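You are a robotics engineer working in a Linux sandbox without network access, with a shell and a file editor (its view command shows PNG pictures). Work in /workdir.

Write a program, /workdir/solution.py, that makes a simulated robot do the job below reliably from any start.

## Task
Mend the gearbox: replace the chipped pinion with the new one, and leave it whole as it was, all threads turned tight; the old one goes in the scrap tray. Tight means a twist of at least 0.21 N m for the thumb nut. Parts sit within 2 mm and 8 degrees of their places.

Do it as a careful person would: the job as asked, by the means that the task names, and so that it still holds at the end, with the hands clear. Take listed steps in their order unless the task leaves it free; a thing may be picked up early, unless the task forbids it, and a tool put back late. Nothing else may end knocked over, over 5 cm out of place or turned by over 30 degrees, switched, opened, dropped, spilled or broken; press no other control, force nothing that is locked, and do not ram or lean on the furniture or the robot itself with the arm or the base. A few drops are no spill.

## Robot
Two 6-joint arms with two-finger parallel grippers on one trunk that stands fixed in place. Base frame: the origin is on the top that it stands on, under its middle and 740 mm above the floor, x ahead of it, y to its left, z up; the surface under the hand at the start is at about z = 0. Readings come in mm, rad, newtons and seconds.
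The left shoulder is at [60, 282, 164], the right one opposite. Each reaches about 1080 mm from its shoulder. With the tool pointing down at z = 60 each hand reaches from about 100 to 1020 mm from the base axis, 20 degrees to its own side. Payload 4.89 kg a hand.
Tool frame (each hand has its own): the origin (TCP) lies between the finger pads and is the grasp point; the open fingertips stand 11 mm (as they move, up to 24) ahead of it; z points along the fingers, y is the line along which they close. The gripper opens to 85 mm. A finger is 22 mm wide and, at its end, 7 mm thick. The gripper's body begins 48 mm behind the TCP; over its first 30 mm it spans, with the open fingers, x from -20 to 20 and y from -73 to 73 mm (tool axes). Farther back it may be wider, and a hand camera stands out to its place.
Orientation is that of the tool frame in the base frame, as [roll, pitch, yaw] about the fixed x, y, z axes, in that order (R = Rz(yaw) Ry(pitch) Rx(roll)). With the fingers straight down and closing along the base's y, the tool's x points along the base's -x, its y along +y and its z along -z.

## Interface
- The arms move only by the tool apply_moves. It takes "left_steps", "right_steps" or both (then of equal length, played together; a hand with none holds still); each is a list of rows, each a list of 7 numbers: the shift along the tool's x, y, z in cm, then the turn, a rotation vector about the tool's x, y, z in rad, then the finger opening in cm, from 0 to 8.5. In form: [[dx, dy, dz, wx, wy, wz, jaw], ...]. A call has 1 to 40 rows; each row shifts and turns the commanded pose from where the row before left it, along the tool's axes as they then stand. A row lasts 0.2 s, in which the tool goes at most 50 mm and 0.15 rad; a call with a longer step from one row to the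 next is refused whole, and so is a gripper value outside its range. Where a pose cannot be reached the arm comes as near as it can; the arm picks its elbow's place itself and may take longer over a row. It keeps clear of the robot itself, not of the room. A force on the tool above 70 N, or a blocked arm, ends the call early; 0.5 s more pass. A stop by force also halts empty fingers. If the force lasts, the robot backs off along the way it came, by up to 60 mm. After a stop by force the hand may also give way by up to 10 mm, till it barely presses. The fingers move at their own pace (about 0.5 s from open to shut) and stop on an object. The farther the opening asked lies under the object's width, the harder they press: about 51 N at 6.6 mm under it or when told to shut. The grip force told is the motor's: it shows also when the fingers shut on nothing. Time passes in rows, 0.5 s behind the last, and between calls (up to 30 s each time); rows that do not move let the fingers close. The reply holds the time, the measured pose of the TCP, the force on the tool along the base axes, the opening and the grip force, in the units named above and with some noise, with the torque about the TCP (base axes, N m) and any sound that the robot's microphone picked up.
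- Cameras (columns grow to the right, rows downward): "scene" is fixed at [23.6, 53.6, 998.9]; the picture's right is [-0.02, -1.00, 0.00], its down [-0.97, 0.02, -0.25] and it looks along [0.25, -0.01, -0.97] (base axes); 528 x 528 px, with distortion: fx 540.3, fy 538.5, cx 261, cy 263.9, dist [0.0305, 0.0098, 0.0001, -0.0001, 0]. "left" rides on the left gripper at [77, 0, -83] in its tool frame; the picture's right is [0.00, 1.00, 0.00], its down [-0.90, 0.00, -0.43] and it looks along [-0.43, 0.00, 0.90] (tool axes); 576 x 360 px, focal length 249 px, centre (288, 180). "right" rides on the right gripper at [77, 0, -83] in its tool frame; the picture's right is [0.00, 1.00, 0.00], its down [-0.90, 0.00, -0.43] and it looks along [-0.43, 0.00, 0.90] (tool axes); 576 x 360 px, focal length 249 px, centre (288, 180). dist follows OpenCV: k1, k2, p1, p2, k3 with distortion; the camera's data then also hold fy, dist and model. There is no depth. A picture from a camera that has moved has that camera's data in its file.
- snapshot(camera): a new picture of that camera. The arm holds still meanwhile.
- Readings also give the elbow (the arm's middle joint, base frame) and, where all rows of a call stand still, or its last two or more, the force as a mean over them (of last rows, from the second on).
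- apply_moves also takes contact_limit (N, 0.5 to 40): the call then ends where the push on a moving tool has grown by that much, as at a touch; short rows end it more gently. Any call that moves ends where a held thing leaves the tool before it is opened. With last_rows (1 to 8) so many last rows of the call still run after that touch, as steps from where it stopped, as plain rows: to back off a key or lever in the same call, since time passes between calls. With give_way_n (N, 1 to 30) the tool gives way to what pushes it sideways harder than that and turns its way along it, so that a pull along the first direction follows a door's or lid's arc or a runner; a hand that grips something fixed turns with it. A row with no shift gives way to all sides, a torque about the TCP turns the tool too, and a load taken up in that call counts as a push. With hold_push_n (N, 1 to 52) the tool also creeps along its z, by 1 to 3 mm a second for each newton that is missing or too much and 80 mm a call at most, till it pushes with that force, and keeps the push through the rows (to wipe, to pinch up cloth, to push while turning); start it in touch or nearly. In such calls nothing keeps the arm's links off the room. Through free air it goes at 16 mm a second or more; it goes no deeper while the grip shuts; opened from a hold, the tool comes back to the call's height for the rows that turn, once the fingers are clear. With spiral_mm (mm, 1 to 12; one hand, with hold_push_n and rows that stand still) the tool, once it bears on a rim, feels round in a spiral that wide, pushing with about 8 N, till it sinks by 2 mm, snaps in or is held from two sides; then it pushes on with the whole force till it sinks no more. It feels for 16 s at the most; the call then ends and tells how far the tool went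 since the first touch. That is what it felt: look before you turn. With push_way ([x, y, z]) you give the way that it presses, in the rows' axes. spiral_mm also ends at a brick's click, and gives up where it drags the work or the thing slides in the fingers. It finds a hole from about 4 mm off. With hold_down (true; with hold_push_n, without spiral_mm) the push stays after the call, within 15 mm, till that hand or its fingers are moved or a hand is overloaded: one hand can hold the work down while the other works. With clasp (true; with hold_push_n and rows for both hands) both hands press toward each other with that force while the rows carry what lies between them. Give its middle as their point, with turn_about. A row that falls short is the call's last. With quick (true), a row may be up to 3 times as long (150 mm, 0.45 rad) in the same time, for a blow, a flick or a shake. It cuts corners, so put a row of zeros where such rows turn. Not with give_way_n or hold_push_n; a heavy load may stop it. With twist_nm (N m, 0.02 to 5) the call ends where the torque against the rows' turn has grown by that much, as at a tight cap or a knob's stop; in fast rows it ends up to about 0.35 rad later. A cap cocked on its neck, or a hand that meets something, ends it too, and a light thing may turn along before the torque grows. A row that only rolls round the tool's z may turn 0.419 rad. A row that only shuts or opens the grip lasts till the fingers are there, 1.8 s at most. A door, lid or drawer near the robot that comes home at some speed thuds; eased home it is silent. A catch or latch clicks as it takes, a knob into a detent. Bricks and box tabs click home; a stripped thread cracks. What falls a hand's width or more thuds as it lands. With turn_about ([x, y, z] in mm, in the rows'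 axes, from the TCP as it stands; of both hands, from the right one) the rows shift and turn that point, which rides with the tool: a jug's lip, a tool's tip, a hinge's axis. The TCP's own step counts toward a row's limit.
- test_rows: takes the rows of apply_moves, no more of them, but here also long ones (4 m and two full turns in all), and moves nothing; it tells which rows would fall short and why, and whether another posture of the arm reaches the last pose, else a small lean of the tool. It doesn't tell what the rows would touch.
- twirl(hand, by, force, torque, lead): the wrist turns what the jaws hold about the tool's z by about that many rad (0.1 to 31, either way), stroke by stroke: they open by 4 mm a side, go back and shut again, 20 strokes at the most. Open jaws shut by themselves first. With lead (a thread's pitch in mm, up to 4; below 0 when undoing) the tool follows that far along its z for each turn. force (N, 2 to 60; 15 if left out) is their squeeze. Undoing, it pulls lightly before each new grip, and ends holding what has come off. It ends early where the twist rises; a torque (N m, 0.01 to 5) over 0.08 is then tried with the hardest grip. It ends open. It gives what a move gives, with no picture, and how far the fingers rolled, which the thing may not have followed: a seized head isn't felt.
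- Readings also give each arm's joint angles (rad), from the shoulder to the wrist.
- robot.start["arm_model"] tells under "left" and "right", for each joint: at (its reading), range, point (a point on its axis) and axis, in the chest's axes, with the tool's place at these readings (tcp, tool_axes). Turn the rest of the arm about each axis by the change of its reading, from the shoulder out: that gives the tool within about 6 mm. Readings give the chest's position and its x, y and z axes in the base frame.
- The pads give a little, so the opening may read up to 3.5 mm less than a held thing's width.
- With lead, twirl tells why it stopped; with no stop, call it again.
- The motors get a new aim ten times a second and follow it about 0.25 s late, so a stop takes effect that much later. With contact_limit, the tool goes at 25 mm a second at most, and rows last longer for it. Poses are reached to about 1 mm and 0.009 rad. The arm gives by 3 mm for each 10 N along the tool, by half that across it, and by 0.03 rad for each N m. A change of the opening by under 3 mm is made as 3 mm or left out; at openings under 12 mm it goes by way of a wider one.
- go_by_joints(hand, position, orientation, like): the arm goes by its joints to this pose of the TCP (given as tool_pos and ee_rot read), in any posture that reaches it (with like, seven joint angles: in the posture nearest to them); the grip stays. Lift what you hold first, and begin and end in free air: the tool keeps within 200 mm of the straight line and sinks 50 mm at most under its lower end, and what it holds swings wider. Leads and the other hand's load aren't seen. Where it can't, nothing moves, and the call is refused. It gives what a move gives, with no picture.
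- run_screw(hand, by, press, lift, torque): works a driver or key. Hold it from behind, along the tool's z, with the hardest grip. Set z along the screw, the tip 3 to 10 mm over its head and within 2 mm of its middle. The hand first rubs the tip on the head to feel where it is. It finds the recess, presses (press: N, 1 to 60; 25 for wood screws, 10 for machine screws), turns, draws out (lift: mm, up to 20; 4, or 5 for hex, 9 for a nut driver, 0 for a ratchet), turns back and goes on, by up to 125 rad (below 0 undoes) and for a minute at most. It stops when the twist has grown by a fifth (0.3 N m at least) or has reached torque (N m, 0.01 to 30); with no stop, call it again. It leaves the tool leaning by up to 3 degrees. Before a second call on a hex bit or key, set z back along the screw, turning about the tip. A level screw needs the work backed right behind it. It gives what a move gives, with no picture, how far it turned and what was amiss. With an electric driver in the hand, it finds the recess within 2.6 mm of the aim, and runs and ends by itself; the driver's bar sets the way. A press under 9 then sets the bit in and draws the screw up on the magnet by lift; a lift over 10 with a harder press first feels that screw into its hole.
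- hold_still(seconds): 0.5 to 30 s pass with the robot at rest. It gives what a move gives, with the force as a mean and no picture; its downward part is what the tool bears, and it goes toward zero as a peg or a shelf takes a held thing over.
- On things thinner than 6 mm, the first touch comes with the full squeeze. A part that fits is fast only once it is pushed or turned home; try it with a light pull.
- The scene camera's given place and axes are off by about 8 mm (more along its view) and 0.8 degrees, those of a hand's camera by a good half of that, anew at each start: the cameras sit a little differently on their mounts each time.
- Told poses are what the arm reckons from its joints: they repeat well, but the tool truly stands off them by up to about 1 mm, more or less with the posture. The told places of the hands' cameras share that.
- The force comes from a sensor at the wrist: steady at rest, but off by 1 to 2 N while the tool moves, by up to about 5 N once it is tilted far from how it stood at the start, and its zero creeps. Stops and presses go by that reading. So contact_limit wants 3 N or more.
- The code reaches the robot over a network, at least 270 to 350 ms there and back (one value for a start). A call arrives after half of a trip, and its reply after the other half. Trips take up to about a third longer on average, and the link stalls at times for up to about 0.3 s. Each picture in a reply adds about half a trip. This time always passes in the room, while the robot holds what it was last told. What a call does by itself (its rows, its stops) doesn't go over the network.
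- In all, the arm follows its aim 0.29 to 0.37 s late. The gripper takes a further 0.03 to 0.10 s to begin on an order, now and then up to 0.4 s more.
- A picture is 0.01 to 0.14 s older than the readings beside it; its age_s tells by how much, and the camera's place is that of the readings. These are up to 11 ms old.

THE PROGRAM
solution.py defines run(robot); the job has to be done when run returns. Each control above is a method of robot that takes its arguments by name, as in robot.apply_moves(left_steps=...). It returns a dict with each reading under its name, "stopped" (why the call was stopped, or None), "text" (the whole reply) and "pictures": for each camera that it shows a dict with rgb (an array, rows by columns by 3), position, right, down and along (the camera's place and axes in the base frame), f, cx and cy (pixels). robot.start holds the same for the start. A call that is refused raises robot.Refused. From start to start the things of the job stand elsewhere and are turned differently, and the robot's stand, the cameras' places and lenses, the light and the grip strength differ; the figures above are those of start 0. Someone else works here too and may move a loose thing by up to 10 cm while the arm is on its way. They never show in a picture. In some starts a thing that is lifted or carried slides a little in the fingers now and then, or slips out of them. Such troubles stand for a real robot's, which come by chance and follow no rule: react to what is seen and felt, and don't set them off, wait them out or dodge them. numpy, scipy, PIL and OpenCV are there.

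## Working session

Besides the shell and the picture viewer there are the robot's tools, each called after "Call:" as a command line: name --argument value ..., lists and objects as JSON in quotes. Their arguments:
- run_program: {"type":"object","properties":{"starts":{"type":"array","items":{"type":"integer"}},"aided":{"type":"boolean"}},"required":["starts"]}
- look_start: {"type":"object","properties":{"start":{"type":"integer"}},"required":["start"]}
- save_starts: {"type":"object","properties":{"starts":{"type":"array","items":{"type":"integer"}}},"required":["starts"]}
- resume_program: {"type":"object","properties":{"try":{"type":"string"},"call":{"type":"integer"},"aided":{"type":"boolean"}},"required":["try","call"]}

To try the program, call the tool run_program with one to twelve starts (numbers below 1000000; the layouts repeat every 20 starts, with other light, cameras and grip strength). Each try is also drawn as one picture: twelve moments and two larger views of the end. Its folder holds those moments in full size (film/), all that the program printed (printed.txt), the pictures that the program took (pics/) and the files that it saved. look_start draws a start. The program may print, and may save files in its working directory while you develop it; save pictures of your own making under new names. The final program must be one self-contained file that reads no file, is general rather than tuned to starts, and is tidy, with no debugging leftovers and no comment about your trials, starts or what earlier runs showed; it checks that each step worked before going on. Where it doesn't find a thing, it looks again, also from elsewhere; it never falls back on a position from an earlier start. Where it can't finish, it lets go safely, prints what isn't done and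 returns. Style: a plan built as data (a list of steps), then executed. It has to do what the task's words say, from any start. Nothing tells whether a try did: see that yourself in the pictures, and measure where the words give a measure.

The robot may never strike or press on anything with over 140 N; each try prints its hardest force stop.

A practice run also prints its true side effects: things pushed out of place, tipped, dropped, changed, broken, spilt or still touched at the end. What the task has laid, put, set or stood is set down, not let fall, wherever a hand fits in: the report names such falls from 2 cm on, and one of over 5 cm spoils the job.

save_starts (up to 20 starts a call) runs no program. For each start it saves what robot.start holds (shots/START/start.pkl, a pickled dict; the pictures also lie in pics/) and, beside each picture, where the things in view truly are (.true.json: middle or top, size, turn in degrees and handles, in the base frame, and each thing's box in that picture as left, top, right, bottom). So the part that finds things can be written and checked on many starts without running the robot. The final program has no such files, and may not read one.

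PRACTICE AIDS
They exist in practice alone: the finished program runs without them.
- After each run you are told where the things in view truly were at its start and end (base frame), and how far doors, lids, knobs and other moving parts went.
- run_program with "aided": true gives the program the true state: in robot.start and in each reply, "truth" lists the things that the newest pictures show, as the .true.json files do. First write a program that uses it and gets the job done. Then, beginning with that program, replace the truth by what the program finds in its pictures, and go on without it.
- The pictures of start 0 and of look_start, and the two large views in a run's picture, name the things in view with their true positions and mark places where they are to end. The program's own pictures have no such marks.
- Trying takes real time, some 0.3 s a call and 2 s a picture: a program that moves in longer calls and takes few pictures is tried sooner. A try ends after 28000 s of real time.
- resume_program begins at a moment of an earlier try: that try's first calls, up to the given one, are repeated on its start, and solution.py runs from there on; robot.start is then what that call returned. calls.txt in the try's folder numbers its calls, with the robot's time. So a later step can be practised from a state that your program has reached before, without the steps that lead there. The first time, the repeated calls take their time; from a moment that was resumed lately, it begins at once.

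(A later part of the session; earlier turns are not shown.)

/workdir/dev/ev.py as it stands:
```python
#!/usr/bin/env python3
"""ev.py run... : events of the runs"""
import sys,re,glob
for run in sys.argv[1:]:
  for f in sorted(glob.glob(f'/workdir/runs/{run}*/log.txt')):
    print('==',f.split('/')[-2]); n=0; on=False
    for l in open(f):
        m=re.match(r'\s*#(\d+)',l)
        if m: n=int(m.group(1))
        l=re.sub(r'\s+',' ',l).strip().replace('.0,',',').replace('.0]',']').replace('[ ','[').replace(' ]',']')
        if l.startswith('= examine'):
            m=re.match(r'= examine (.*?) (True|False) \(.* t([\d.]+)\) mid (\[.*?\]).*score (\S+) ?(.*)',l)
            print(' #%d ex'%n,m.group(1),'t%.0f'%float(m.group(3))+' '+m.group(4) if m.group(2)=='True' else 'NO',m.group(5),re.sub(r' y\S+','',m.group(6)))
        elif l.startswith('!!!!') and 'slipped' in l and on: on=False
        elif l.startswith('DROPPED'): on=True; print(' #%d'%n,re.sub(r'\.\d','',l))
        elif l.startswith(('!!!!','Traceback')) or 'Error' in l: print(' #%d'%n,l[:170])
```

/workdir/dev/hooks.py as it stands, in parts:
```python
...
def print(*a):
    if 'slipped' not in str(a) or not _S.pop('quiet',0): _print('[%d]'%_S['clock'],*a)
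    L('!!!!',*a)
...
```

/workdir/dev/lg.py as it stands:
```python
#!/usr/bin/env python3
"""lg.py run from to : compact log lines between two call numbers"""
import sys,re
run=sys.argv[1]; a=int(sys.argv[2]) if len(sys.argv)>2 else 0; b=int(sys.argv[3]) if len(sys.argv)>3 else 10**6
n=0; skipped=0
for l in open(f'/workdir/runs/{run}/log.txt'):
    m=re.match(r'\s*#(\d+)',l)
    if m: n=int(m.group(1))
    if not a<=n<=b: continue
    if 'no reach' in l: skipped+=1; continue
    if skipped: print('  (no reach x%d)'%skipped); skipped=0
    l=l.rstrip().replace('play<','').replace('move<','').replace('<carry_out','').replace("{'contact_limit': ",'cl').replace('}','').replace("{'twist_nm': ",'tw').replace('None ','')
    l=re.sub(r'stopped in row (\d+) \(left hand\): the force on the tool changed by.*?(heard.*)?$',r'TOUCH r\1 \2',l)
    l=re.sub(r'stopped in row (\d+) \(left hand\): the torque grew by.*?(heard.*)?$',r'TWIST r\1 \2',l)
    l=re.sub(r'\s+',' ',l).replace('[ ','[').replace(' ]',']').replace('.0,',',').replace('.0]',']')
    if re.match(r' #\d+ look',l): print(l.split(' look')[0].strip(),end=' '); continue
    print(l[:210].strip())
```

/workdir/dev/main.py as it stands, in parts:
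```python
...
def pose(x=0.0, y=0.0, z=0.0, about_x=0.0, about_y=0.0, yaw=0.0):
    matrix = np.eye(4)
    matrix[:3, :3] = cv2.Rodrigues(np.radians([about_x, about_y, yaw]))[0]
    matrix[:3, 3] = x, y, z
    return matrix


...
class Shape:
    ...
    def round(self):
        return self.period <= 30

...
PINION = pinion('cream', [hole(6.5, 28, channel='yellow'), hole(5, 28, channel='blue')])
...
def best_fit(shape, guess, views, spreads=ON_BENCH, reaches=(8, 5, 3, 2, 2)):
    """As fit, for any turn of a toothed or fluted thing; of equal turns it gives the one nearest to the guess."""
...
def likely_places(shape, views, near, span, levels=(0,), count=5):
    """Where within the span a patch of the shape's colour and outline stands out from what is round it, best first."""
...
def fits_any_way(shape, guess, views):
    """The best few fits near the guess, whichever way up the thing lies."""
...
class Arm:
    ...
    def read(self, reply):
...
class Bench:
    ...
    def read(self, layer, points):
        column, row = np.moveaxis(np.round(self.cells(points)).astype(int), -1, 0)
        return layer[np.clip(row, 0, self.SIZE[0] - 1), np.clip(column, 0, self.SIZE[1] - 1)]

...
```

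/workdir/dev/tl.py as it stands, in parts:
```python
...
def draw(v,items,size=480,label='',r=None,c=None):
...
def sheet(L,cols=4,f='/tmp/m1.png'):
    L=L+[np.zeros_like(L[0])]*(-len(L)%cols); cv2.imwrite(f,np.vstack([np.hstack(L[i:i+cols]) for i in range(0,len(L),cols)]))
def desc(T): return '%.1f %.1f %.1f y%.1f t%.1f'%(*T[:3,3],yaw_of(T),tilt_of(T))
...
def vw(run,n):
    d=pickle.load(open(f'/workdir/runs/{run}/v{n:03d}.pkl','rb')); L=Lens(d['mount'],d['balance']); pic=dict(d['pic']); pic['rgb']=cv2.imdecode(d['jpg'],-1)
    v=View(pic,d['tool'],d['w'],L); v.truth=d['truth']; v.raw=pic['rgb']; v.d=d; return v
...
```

```bash
cd /workdir/dev; ./ev.py 021 | awk '/^==/{c=0;no=0} / NO /{no++; if(no>3) next} !/ NO /{if(!/!!!!/)no=0} {print}' | cut -c1-110 | grep -v "not to be seen\|Not done"
```

```text
== 021_start1
 #25 DROPPED knob (249 -11 145 y0 t24)
 #36 ex knob NO None TRUE [227, -148, 16] t47
 #48 ex knob t46 [226.6 -148.1 16.5] 0.94 TRUE [227, -148, 16] t47
 #67 ex knob t0 [263.9 -119.4 14.] 0.99 TRUE [264, -119, 14] t0
 #114 DROPPED right nut (237 -39 101 y98 t28)
 #125 ex right nut t0 [233.4 -21.6 10.5] 0.98 TRUE [233, -21, 11] t0
 #146 DROPPED bridge (351 349 240 y-16 t0)
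 #157 ex bridge t0 [309.7 351.2 5.] 0.96 TRUE [309, 351, 5] t0
 #176 ex bridge t0 [355.1 570.1 5.] 0.95 TRUE [355, 570, 5] t0
 #228 DROPPED new pinion (171 -56 105 y13 t35)
 #239 ex new pinion t139 [215.5 -42.9 17.2] 0.93 TRUE [215, -43, 17] t137
 #258 ex new pinion t138 [174.9 -76.6 17.6] 0.9 TRUE [175, -76, 17] t137
 #298 ex new pinion t138 [174.7 -76.1 17.3] 0.9 TRUE [175, -76, 17] t137
 #338 ex new pinion t139 [174.6 -75.4 16.6] 0.91 TRUE [175, -75, 17] t137
 #364 ex new pinion NO 0.43 TRUE [181, -73, 14] t0
 #376 ex new pinion NO 0.37 TRUE [181, -73, 14] t0
 #396 ex new pinion NO 0.26 TRUE [181, -73, 14] t0
== 021_start3
 #62 DROPPED right nut (298 -17 132 y108 t0)
 #73 ex right nut t88 [256.9 -82.8 15.8] 0.88 TRUE [256, -83, 15] t90
 #92 ex right nut t0 [295.1 -59.4 10.5] 0.98 TRUE [294, -60, 11] t0
 #113 DROPPED bridge (361 216 92 y-90 t3)
 #124 ex bridge t0 [350.1 225. 21.] 0.98 TRUE [349, 224, 21] t0
 #143 ex bridge t0 [506. 420. 5.] 0.98 TRUE [505, 419, 5] t0
 #199 DROPPED new pinion (282 88 148 y69 t20)
 #210 ex new pinion NO 0.22 TRUE [337, 120, 30] t0
 #222 ex new pinion t138 [102.3 -46. 17.1] 0.88 TRUE [101, -47, 17] t137
 #242 ex new pinion NO 0.53 TRUE [216, -124, 14] t0
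 #254 ex new pinion NO 0.3 TRUE [216, -124, 14] t0
 #266 ex new pinion NO 0.19 TRUE [216, -124, 14] t0
== 021_start4
 #102 DROPPED chipped pinion (274 -86 94 y20 t1)
 #116 ex chipped pinion t138 [282.4 -81.6 16.5] 0.77 TRUE [282, -82, 17] t137
 #116 !!!! drag chipped pinion
 #130 ex chipped pinion t179 [292.4 -75.7 14.] 0.74 TRUE [292, -76, 14] t180
 #150 ex chipped pinion t139 [310.4 -61.7 16.] 0.8 TRUE [310, -62, 17] t136
 #169 ex chipped pinion t0 [434.1 -168.5 14.] 0.78 TRUE [434, -169, 14] t0
 #218 DROPPED bridge (444 348 78 y-89 t5)
 #229 ex bridge t0 [445.3 345.3 5.] 0.98 TRUE [445, 345, 5] t0
 #322 !!!! The gearbox is mended.
== 021_start5
 #25 DROPPED knob (310 35 141 y0 t30)
 #36 ex knob NO None TRUE [411, -516, 21] t90
 #48 ex knob NO 0.44 TRUE [411, -516, 21] t90
 #70 ex knob NO None TRUE [411, -516, 21] t90
== 021_start6
 #25 DROPPED knob (394 391 77 y-0 t21)
 #36 ex knob t0 [360.5 374.4 14.] 0.98 TRUE [361, 375, 14] t0
 #122 DROPPED chipped pinion (321 -124 96 y3 t2)
 #173 DROPPED left nut (469 399 303 y134 t46)
 #184 ex left nut NO None TRUE [192, 678, 11] t180
 #199 ex left nut t179 [191.6 678.1 11.1] 0.92 TRUE [192, 678, 11] t180
 #220 ex left nut t89 [324.7 634.3 15.3] 0.91 TRUE [325, 635, 15] t90
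 #239 ex left nut t0 [339. 630.1 10.5] 0.94 TRUE [340, 631, 11] t0
 #280 DROPPED right nut (263 -30 115 y98 t16)
 #291 ex right nut NO None TRUE [217, 46, 27] t180
 #303 ex right nut t180 [216.3 45.6 26.9] 0.91 TRUE [217, 46, 27] t180
 #322 ex right nut t91 [208.3 -85.4 16.] 0.9 TRUE [209, -85, 15] t90
 #341 ex right nut t0 [205.7 -91.3 10.5] 0.97 TRUE [206, -91, 11] t0
 #382 DROPPED knob (391 394 75 y0 t9)
 #393 ex knob NO None 
 #405 ex knob NO 0.56 TRUE [447, 430, 14] t180
 #417 ex knob t179 [446.4 430.2 14.6] 0.93 TRUE [447, 430, 14] t180
 #436 ex knob t90 [448.7 430.8 20.7] 0.85 TRUE [450, 431, 20] t90
 #455 ex knob t0 [458.5 436. 14.] 0.96 TRUE [459, 436, 14] t0
 #473 !!!! The gearbox is mended.
== 021_start8
 #62 DROPPED right nut (242 -72 139 y99 t11)
 #73 ex right nut t179 [216.8 -71.4 10.4] 0.83 TRUE [216, -71, 11] t180
 #92 ex right nut t90 [223.5 -98.7 16.1] 0.88 TRUE [223, -99, 15] t90
 #102 !!!! Could not undo the right nut: there is no room for the right nut.
 #107 !!!! Could not clear the hand: there is no room for the right nut.
 #116 ex right nut NO 0.27 TRUE [227, -98, 124] t71
 #129 ex right nut NO 0.17 TRUE [138, -114, 150] t71
 #141 ex right nut NO 0.26 TRUE [339, -30, 125] t71
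 #277 !!!! Could not clear the hand: there is no room for the right nut.
 #459 !!!! Could not clear the hand: there is no room for the right nut.
```

```bash
cd /workdir/dev; ./lg.py 021_start8 92 108 | cut -c1-170; grep "no reach" ../runs/021_start8/log.txt | head -8; ./lg.py 021_start1 239 292 | cut -c1-170; grep "no reach" ../runs/021_start1/log.txt | sed -n '3,8p'; cat > t15.py <<'E'
exec(open('/workdir/dev/tl.py').read())
L=[]
for run,ns,c in [('021_start3',(236,239,242),(216,-124)),('021_start1',(358,361,364),(181,-73))]:
    V=[vw(run,n) for n in ns]
    G=likely_places(PINION,V,np.array(c),85,np.arange(0,40,10)); print([desc(g) for g in G])
    R=fits_any_way(PINION,G[0],V); print([(desc(r.placed),round(r.score,2)) for r in R])
    r=best_fit(PINION,pose(*c),V); print(desc(r.placed),r.score)
    L+=[draw(v,[(PINION,r.placed)],size=300,r=70) for v in V]
sheet(L,3)
E
python3 t15.py
```

```text
#92 = examine right nut True (213.6 -102.2 16.1 y-21.6 t89.8) mid [223.5 -98.7 16.1] score 0.88 TRUE [223, -99, 15] y-70.0 t90
#94 t305 _move n32 (239.2 -103.9 62.7 y-157.1 t27.4) F [0.5 -0.2 0.6] T0.03 w37.3 g0
#95 t308 _move n10 cl5 (232.5 -101.2 32.7 y-157.1 t26.9) F [1.1 -1.2 0.3] T-0.02 w37.3 g0
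#96 t310 seize<g n1 (232.6 -101.3 32.9 y-157.1 t26.9) F [1.2 -1.1 0.8] T-0.01 w29.7 g44
#97 = seize right nut (216.7 -102.9 16.1 y-18.9 t89.8) mid [226.4 -98.9 16.1] grasp (8.9 1.8 -21.3 y121.8 t71.1) score [0.62] TRUE [223, -98, 15] y-71.0 t90
  (no reach x5)
!!!! Could not undo the right nut: there is no room for the right nut.
  (no reach x5)
!!!! Could not clear the hand: there is no room for the right nut.
  #98 no reach (264.9 -106.5 23.0 y-169.2 t54.0)
  #99 no reach (114.9 -196.5 23.0 y-169.2 t54.0)
  #100 no reach (117.7 -203.9 23.0 y-139.2 t54.0)
  #101 no reach (123.8 -208.9 23.0 y-109.2 t54.0)
  #102 no reach (131.5 -210.1 23.0 y-79.2 t54.0)
  #103 no reach (264.9 -106.5 23.0 y-169.2 t54.0)
  #104 no reach (114.9 -196.5 23.0 y-169.2 t54.0)
  #105 no reach (117.7 -203.9 23.0 y-139.2 t54.0)
#239 = examine new pinion True (221.5 -49.8 27.8 y48.4 t139.1) mid [215.5 -42.9 17.2] score 0.93 TRUE [215, -43, 17] y-19.0 t137
#241 t564 _move n16 (220.2 -50.7 63.7 y-43.0 t12.0) F [0.4 -0.3 -0.4] T0.02 w57.2 g0
#242 t567 _move n9 cl5 (219.9 -48.5 33.1 y-42.5 t12.0) F [0.2 0.1 -0.4] T0.02 w57.2 g0
#243 t569 seize<g n1 (219.9 -48.6 33.3 y-42.5 t12.0) F [0.4 0.1 -0.1] T0.03 w49.3 g44
#244 = seize new pinion (221.7 -50.0 27.8 y48.4 t139.1) mid [215.7 -43. 17.2] grasp (3.2 -0.3 -5.0 y104.4 t150.3) score [0.74] TRUE [215, -43, 17] y-19.0 t137
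#246 t573 _move n12 (181.3 -74.2 70.8 y3.7 t13.7) F [0.3 -0.6 -0.5] T0.02 w49.3 g44
#247 = track_held new pinion (183.3 -74.3 65.2 y108.9 t136.6) mid [173.7 -75. 55.] grasp (3.2 -0.3 -5.0 y104.4 t150.3) score 0.83 TRUE [174, -75, 55] y24.0 t134
#248 t577 set_down<park n15 cl3 (183.6 -74.8 33.8 y3.8 t14.3) F [0.3 -0.1 -0.2] T0.05 w49.3 g44 TOUCH r14
#249 t579 release<set_down n5 (183.3 -74.1 65.8 y3.8 t14.2) F [0.2 -0.2 -0.8] T0.02 w61.9 g0
#251 t586 look_from<look_at n28 (175.1 -75.2 152.4 y178.3 t0.1) F [0.2 -0.3 -0.4] T0.01 w85.0 g0
#252 #254 t592 look_from<look_at n18 (175.9 -75.7 152.0 y-61.5 t0.2) F [0.4 -0.1 -0.3] T-0.01 w85.0 g0
#255 #257 t597 look_from<look_at n17 (175.9 -74.9 152.4 y58.5 t0.0) F [0.5 -0.2 -0.4] T0.00 w85.0 g0
#258 = examine new pinion True (184.2 -76.9 28.0 y-3.9 t138.2) mid [174.9 -76.6 17.6] score 0.9 TRUE [175, -76, 17] y27.0 t137
  (no reach x21)
#281 t618 _move n34 (181.3 -77.8 61.2 y-179.9 t12.1) F [0.1 0.1 -0.1] T0.04 w56.9 g0
#282 t621 _move n9 cl5 (179.3 -77.0 30.4 y-179.9 t11.5) F [0. 0. -0.3] T0.04 w56.9 g0
#283 t623 seize<g n1 (179.4 -77.1 30.8 y-179.9 t11.4) F [-0. 0.1 0.1] T0.03 w48.2 g44
#284 = seize new pinion (184.5 -77.3 28.0 y-3.9 t138.2) mid [175.2 -77. 17.6] grasp (-5.5 0.3 -1.7 y179.2 t149.6) score [0.72] TRUE [175, -77, 17] y27.0 t137
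#286 t626 _move n9 (179.0 -73.0 68.3 y-153.5 t14.4) F [-0.5 -0.2 -0.2] T0.06 w48.2 g44
#287 = track_held new pinion (183.6 -70.8 65.7 y25.1 t134.3) mid [174.6 -75.2 55.9] grasp (-5.6 0.2 -1.3 y179.2 t148.8) score 0.81 TRUE [174, -75, 55] y54.0 t134
#288 t631 set_down<park n15 cl3 (179.1 -73.5 31.1 y-153.0 t12.9) F [0.1 -0.3 0.3] T0.04 w48.2 g44 TOUCH r13
#289 t633 release<set_down n5 (178.9 -72.9 63.4 y-153.0 t12.9) F [-0.4 -0.4 -0.3] T0.02 w61.9 g0
#291 t636 look_from<look_at n9 (175.6 -75.3 152.1 y178.0 t0.3) F [0. 0. -0.1] T0.00 w85.3 g0
#292 
  #261 no reach (170.1 -74.0 28.0 y173.5 t59.3)
  #262 no reach (166.3 -76.9 31.6 y-0.6 t38.3)
  #263 no reach (169.3 -77.0 35.0 y-0.6 t38.3)
  #264 no reach (163.0 -72.7 27.2 y173.5 t59.3)
  #265 no reach (172.7 -74.1 30.9 y-8.3 t39.7)
  #266 no reach (166.0 -72.8 30.6 y173.5 t59.3)
['218.5 -119.0 0.0 y0.0 t0.0', '288.5 -181.5 10.0 y0.0 t0.0']
[('218.3 -117.3 0.1 y-1.1 t11.3', np.float64(0.39)), ('219.9 -117.6 0.5 y-1.5 t11.6', np.float64(0.41)), ('216.0 -125.2 19.7 y-21.7 t162.0', np.float64(0.51)), ('211.0 -132.6 8.8 y7.9 t82.3', np.float64(0.43)), ('222.1 -120.5 0.3 y1.1 t10.2', np.float64(0.41)), ('217.2 -117.2 -0.1 y-1.6 t11.9', np.float64(0.38))]
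217.5 -122.9 0.0 y9.5 t0.0 0.8655660377358491
['178.5 -70.5 0.0 y0.0 t0.0', '263.5 -113.0 30.0 y0.0 t0.0', '243.5 -48.0 10.0 y0.0 t0.0', '158.5 -155.5 0.0 y0.0 t0.0', '163.5 9.5 20.0 y0.0 t0.0']
[('182.1 -75.5 3.8 y-9.3 t28.4', np.float64(0.48)), ('187.7 -75.9 20.2 y26.4 t137.0', np.float64(0.44)), ('186.2 -83.4 16.2 y-0.0 t105.9', np.float64(0.43)), ('181.1 -67.5 0.6 y0.4 t11.1', np.float64(0.37)), ('175.4 -70.0 1.0 y2.3 t12.2', np.float64(0.41)), ('175.6 -71.1 0.4 y1.8 t10.9', np.float64(0.39))]
180.7 -73.1 0.0 y-9.2 t0.0 0.832183908045977
```

View /tmp/m1.png

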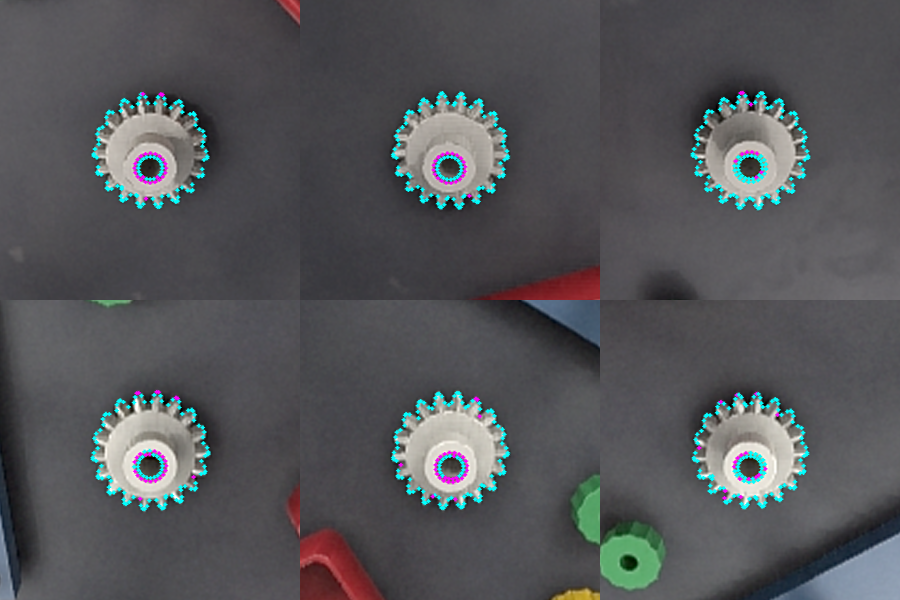

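```bash
cd /workdir/dev; ls; wc -l src/*; cat build.sh; cat src/10_geometry.py src/20_shapes.py
```

```text
base0.py
base1.py
build.sh
dd.py
e1.py
e10.py
e11.py
e12.py
e2.py
e3.py
e4.py
e5.py
e6.py
e7.py
e8.py
e9.py
ed.py
ev.py
hooks.py
lg.py
main.py
mont.py
off.py
s1.py
src
src_before_recovery
t1.py
t10.py
t11.py
t12.py
t13.py
t14.py
t15.py
t2.py
t3.py
t4.py
t5.py
t6.py
t7.py
t8.py
t9.py
t_cal.py
tl.py
x1.py
x2.py
x3.py
  121 src/10_geometry.py
  114 src/20_shapes.py
  291 src/30_vision.py
  116 src/40_arm.py
   51 src/50_bench.py
  728 src/60_job.py
 1421 total
#!/bin/bash
cd /workdir/dev; cat src/*.py > main.py; cat main.py "$@" > ../solution.py; python3 -c "exec(open('/workdir/solution.py').read())"; rm -f log.txt; wc -l main.py
import itertools
import re
from dataclasses import dataclass, field

import cv2
import numpy as np
from scipy.spatial.transform import Rotation


# ---------------------------------------------------------------------------------------------------------------------
# Geometry. Poses are 4 x 4 matrices; lengths are in mm and angles in degrees unless a name says otherwise.

DOWN = np.diag([-1.0, 1.0, -1.0, 1.0])


def pose(x=0.0, y=0.0, z=0.0, about_x=0.0, about_y=0.0, yaw=0.0):
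    matrix = np.eye(4)
    matrix[:3, :3] = cv2.Rodrigues(np.radians([about_x, about_y, yaw]))[0]
    matrix[:3, 3] = x, y, z
    return matrix


def inverse(matrix):
    return np.linalg.inv(matrix)


def apply(matrix, points):
    return np.asarray(points, float) @ matrix[:3, :3].T + matrix[:3, 3]


def yaw_of(matrix):
    return np.degrees(np.arctan2(matrix[1, 0] - matrix[0, 1], matrix[0, 0] + matrix[1, 1]))


def tilt_of(matrix):
    return np.degrees(np.arccos(np.clip(matrix[2, 2], -1, 1)))


def raised(matrix, by):
    return pose(z=by) @ matrix


def hand_at(x, y, z, yaw=0.0):
    return pose(x, y, z, yaw=yaw) @ DOWN


def wrap(angle, period=360.0):
    return (angle + period / 2) % period - period / 2


def heading(angle):
    return np.stack([np.cos(np.radians(angle)), np.sin(np.radians(angle))], -1)


def unit(vectors):
    return vectors / (np.linalg.norm(vectors, axis=-1, keepdims=True) + 1e-9)


def at_height(outline, z):
    return np.c_[outline, np.full(len(outline), float(z))]


def circle(radius, centre=(0, 0), corners=32):
    return heading(np.arange(corners) * 360 / corners) * radius + centre


def rectangle(half_x, half_y, centre=(0, 0)):
    return np.array([[1, -1], [1, 1], [-1, 1], [-1, -1]]) * [half_x, half_y] + np.asarray(centre, float)


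def rounded(half_x, half_y, radius):
    return np.vstack([circle(radius, corner, 12) for corner in rectangle(half_x - radius, half_y - radius)])


def prism(outline, bottom, top):
    return np.vstack([at_height(outline, bottom), at_height(outline, top)])


def repeated(solid, count):
    return [apply(pose(yaw=360 * k / count), solid) for k in range(count)]


def fluted(crest, valley, flutes, bottom, top):
    half = 180 / flutes
    wedge = np.array([[0, 0], heading(-half) * valley, [crest, 0], heading(half) * valley])
    return repeated(prism(wedge, bottom, top), flutes)


def along_outline(corners, lengths, spacing):
    """Evenly spread points on a closed outline, and for each the number of its side."""
    counts = np.maximum(1, np.round(lengths / spacing)).astype(int)
    side = np.repeat(np.arange(len(corners)), counts)
    share = (np.arange(len(side)) - (np.cumsum(counts) - counts)[side] + 0.5) / counts[side]
    return corners[side] + share[:, None] * (np.roll(corners, -1, 0) - corners)[side], side


def fingertip(opening):
    """How far the fingertips stand ahead of the TCP."""
    return np.sqrt(57 ** 2 - (opening / 2 - 6.3) ** 2) - 33


def hand_boxes(opening):
    """The fingers, their links, the body and the camera as (low corner, high corner) in the tool frame."""
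    tip, inner = fingertip(opening), opening / 2
    finger = [((-11.5, inner, tip - 38), (11.5, inner + 8, tip)),
              ((-8, inner, tip - 38), (8, inner + 13, tip - 12)),
              ((-14, inner + 2, tip - 55), (14, inner + 24, tip - 36)),
              ((-20, inner + 4, -80), (20, inner + 32, tip - 50))]
    mirrored = [((lo[0], -hi[1], lo[2]), (hi[0], -lo[1], hi[2])) for lo, hi in finger]
    body = [((-20, -64, -80), (20, 64, -48)), ((-50, -64, -260), (50, 64, -76)), ((20, -28, -128), (106, 28, -66))]
    return np.array(finger + mirrored + body, float)


def hand_cloud(*openings):
    """Points that fill the lower part of the hand, at each of these openings, in the tool frame."""
    grids = []
    for low, high in np.vstack([hand_boxes(opening) for opening in openings]):
        axes = [np.linspace(a, b, int((b - a) / step) + 2) for a, b, step in zip(low, high, (10, 10, 25))]
        grids.append(np.stack(np.meshgrid(*axes), -1).reshape(-1, 3))
    return np.unique(np.vstack(grids), axis=0)


# ---------------------------------------------------------------------------------------------------------------------
# The things of the job, each in its own frame: the origin in the middle of its foot, z up.

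@dataclass
class Rim:
    """An edge on the foot (z = 0) or on a face that looks up, inside which a colour channel reads higher than outside."""
    outline: np.ndarray
    z: float
    channel: str


@dataclass
class Grip:
    """How a standing thing is taken: the width between the pads, the TCP's height over the foot, and the yaws that suit."""
    width: float
    height: float
    yaws: range = range(0, 360, 15)


@dataclass
class Pinch:
    """How a fallen thing can be taken: the width between the pads, points midway between them, and the hand's turns."""
    width: float
    centres: list
    yaws: range = range(0, 360, 15)
    pitches: range = range(-180, 180, 10)
    roll: float = 0.0

    def tools(self, depth):
        """The hand's poses with the fingertips so far past those points."""
        turns = [pose(yaw=yaw) @ pose(about_x=self.roll) @ pose(about_y=pitch) @ hand_at(0, 0, fingertip(self.width) - depth)
                 for yaw in self.yaws for pitch in self.pitches]
        return [pose(*centre) @ turn for centre in self.centres for turn in turns]


@dataclass(eq=False)
class Shape:
    """A union of convex solids. Let go at under the first of its rests it falls onto its foot; at the other tilts it stays."""
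    channel: str
    period: float
    solids: list
    rims: list = field(default_factory=list)
    grip: Grip = None
    pinches: list = None
    rests: tuple = (10, 180)
    outlined: bool = True
    foot_channel: str = None
    walls: list = None

    def __post_init__(self):
        self.corners = np.vstack(self.solids)
        self.height, self.radius = self.corners[:, 2].max(), np.linalg.norm(self.corners[:, :2], axis=1).max()
        self.middle = np.array([0, 0, self.height / 2])
        hull = cv2.convexHull(self.corners[:, :2].astype(np.float32))[:, 0]
        outline = along_outline(hull, np.linalg.norm(np.roll(hull, -1, 0) - hull, axis=1), 8.0)[0]
        self.cloud = prism(np.vstack([outline, outline / 2, [[0, 0]]]), 0, self.height)

    @property
    def round(self):
        return self.period <= 30

    def lowest(self, placed):
        return apply(placed, self.corners)[:, 2].min()


def hole(radius, z, centre=(0, 0), channel='dark'):
    return Rim(circle(radius, centre, 20), z, channel)


def pinches(diameter, heights, length):
    """For a round thing: across its widest part at these heights, or else by its end faces."""
    return [Pinch(diameter, [(0, 0, z) for z in heights]), Pinch(length, [(0, 0, length / 2)], range(0, 360, 180), roll=90)]


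def pinion(channel, rims):
    flanks = [[19, -2.1], [22.3, -2], [24.8, -0.8], [24.8, 0.8], [22.3, 2], [19, 2.1]]
    tooth = np.vstack([prism(flanks, 2.5, 12.5), prism([[19, 0], [24.7, 0]], 0, 14)])
    return Shape(channel, 20, [prism(circle(19.3), 0, 14), prism(circle(11), 14, 28), *repeated(tooth, 18)], [*rims, hole(5, 0)],
                 Grip(21.5, 39.5), pinches(49, (7.5, 12), 28), (48, 136, 180))


PIN_CIRCLE, POST_DISTANCE = 37.5, 95.0
POSTS = [(0, POST_DISTANCE), (0, -POST_DISTANCE)]
PINION_SEAT, SPIDER_SEAT, BRIDGE_SEAT, NUT_SEAT, KNOB_SEAT = 16.0, 44.0, 66.0, 76.0, 80.0
PIN_TOP, STUD_TOP, SHAFT_TOP, TRAY_FLOOR = 56.0, 90.0, 92.0, 4.0
THREAD_PITCH = 1.25

PLATE = Shape('blue', 180, [prism(rectangle(88.2, 125.2), 0, 16)], [Rim(rectangle(88.2, 125.2), 16, 'blue')], outlined=False)
HOUSING = [*PLATE.solids, prism(circle(75), 0, 34), prism(circle(6), 0, SHAFT_TOP),
           *(prism(circle(11, post), 0, BRIDGE_SEAT) for post in POSTS), *(prism(circle(4, post), 0, STUD_TOP) for post in POSTS)]
PIN = [prism(circle(4.5), 0, PIN_TOP - PINION_SEAT)]
KNOB = Shape('yellow', 22.5, [prism(circle(11), 0, 12.5), *fluted(20.9, 19.5, 16, 12.5, 28)], [hole(2, 28), hole(5, 0)],
             Grip(41.5, 26), pinches(41.5, (13, 17, 21), 28), (18, 47, 90, 180))
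NUT = Shape('green', 30, [prism(circle(8), 0, 7.4), *fluted(14.9, 14, 12, 7.4, 21)],
            [hole(4.4, 21), hole(4.5, 0), hole(9, 0, channel='brown')],
            Grip(29.5, 26), pinches(29.5, (8, 12, 16), 21), (18, 90, 180), foot_channel='brown')
BRIDGE = Shape('light', 180, [prism(rectangle(15, 110), 0, 10)],
               [Rim(rectangle(15.1, 110.1), 10, 'light'), hole(7.5, 10), *(hole(5.5, 10, post) for post in POSTS)],
               Grip(30, 24.5, range(90, 360, 180)),
               [Pinch(30, [(0, y, z) for y in (0, 25, -25, 50, -50) for z in (7, 11)], range(90, 360, 180), range(-30, 31, 10))],
               outlined=False)
SPIDER = Shape('red', 120, [prism(circle(13.9), 0, 20), *repeated(prism(circle(9.1, (PIN_CIRCLE, 0), 20), 0, 6.5), 3),
                            *repeated(prism(rectangle(12, 4.75, (20, 0)), 0.5, 6), 3)],
               [hole(6.6, 20), hole(6.6, 0)], Grip(28, 31, range(0, 360, 60)),
               [Pinch(28, [(0, 0, 17.5)], range(0, 360, 60), range(1)),
                *(Pinch(18.2, [(*heading(arm) * PIN_CIRCLE, z) for z in (3, 7)], range(arm, arm + 360, 180)) for arm in (0, 120, 240))],
               (68, 180))
PINION = pinion('cream', [hole(6.5, 28, channel='yellow'), hole(5, 28, channel='blue')])
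CHIPPED = pinion('brown', [hole(5, 28)])
TRAY = Shape('red', 180, [np.vstack([at_height(rounded(59, 49, 7), 0), at_height(rounded(60, 50, 7), 30)])],
             walls=[prism(rectangle(60, 50), 0, TRAY_FLOOR), *repeated(prism(rectangle(3, 50, (57, 0)), 0, 30), 2),
                    *repeated(prism(rectangle(60, 3, (0, 47)), 0, 30), 2)])
```

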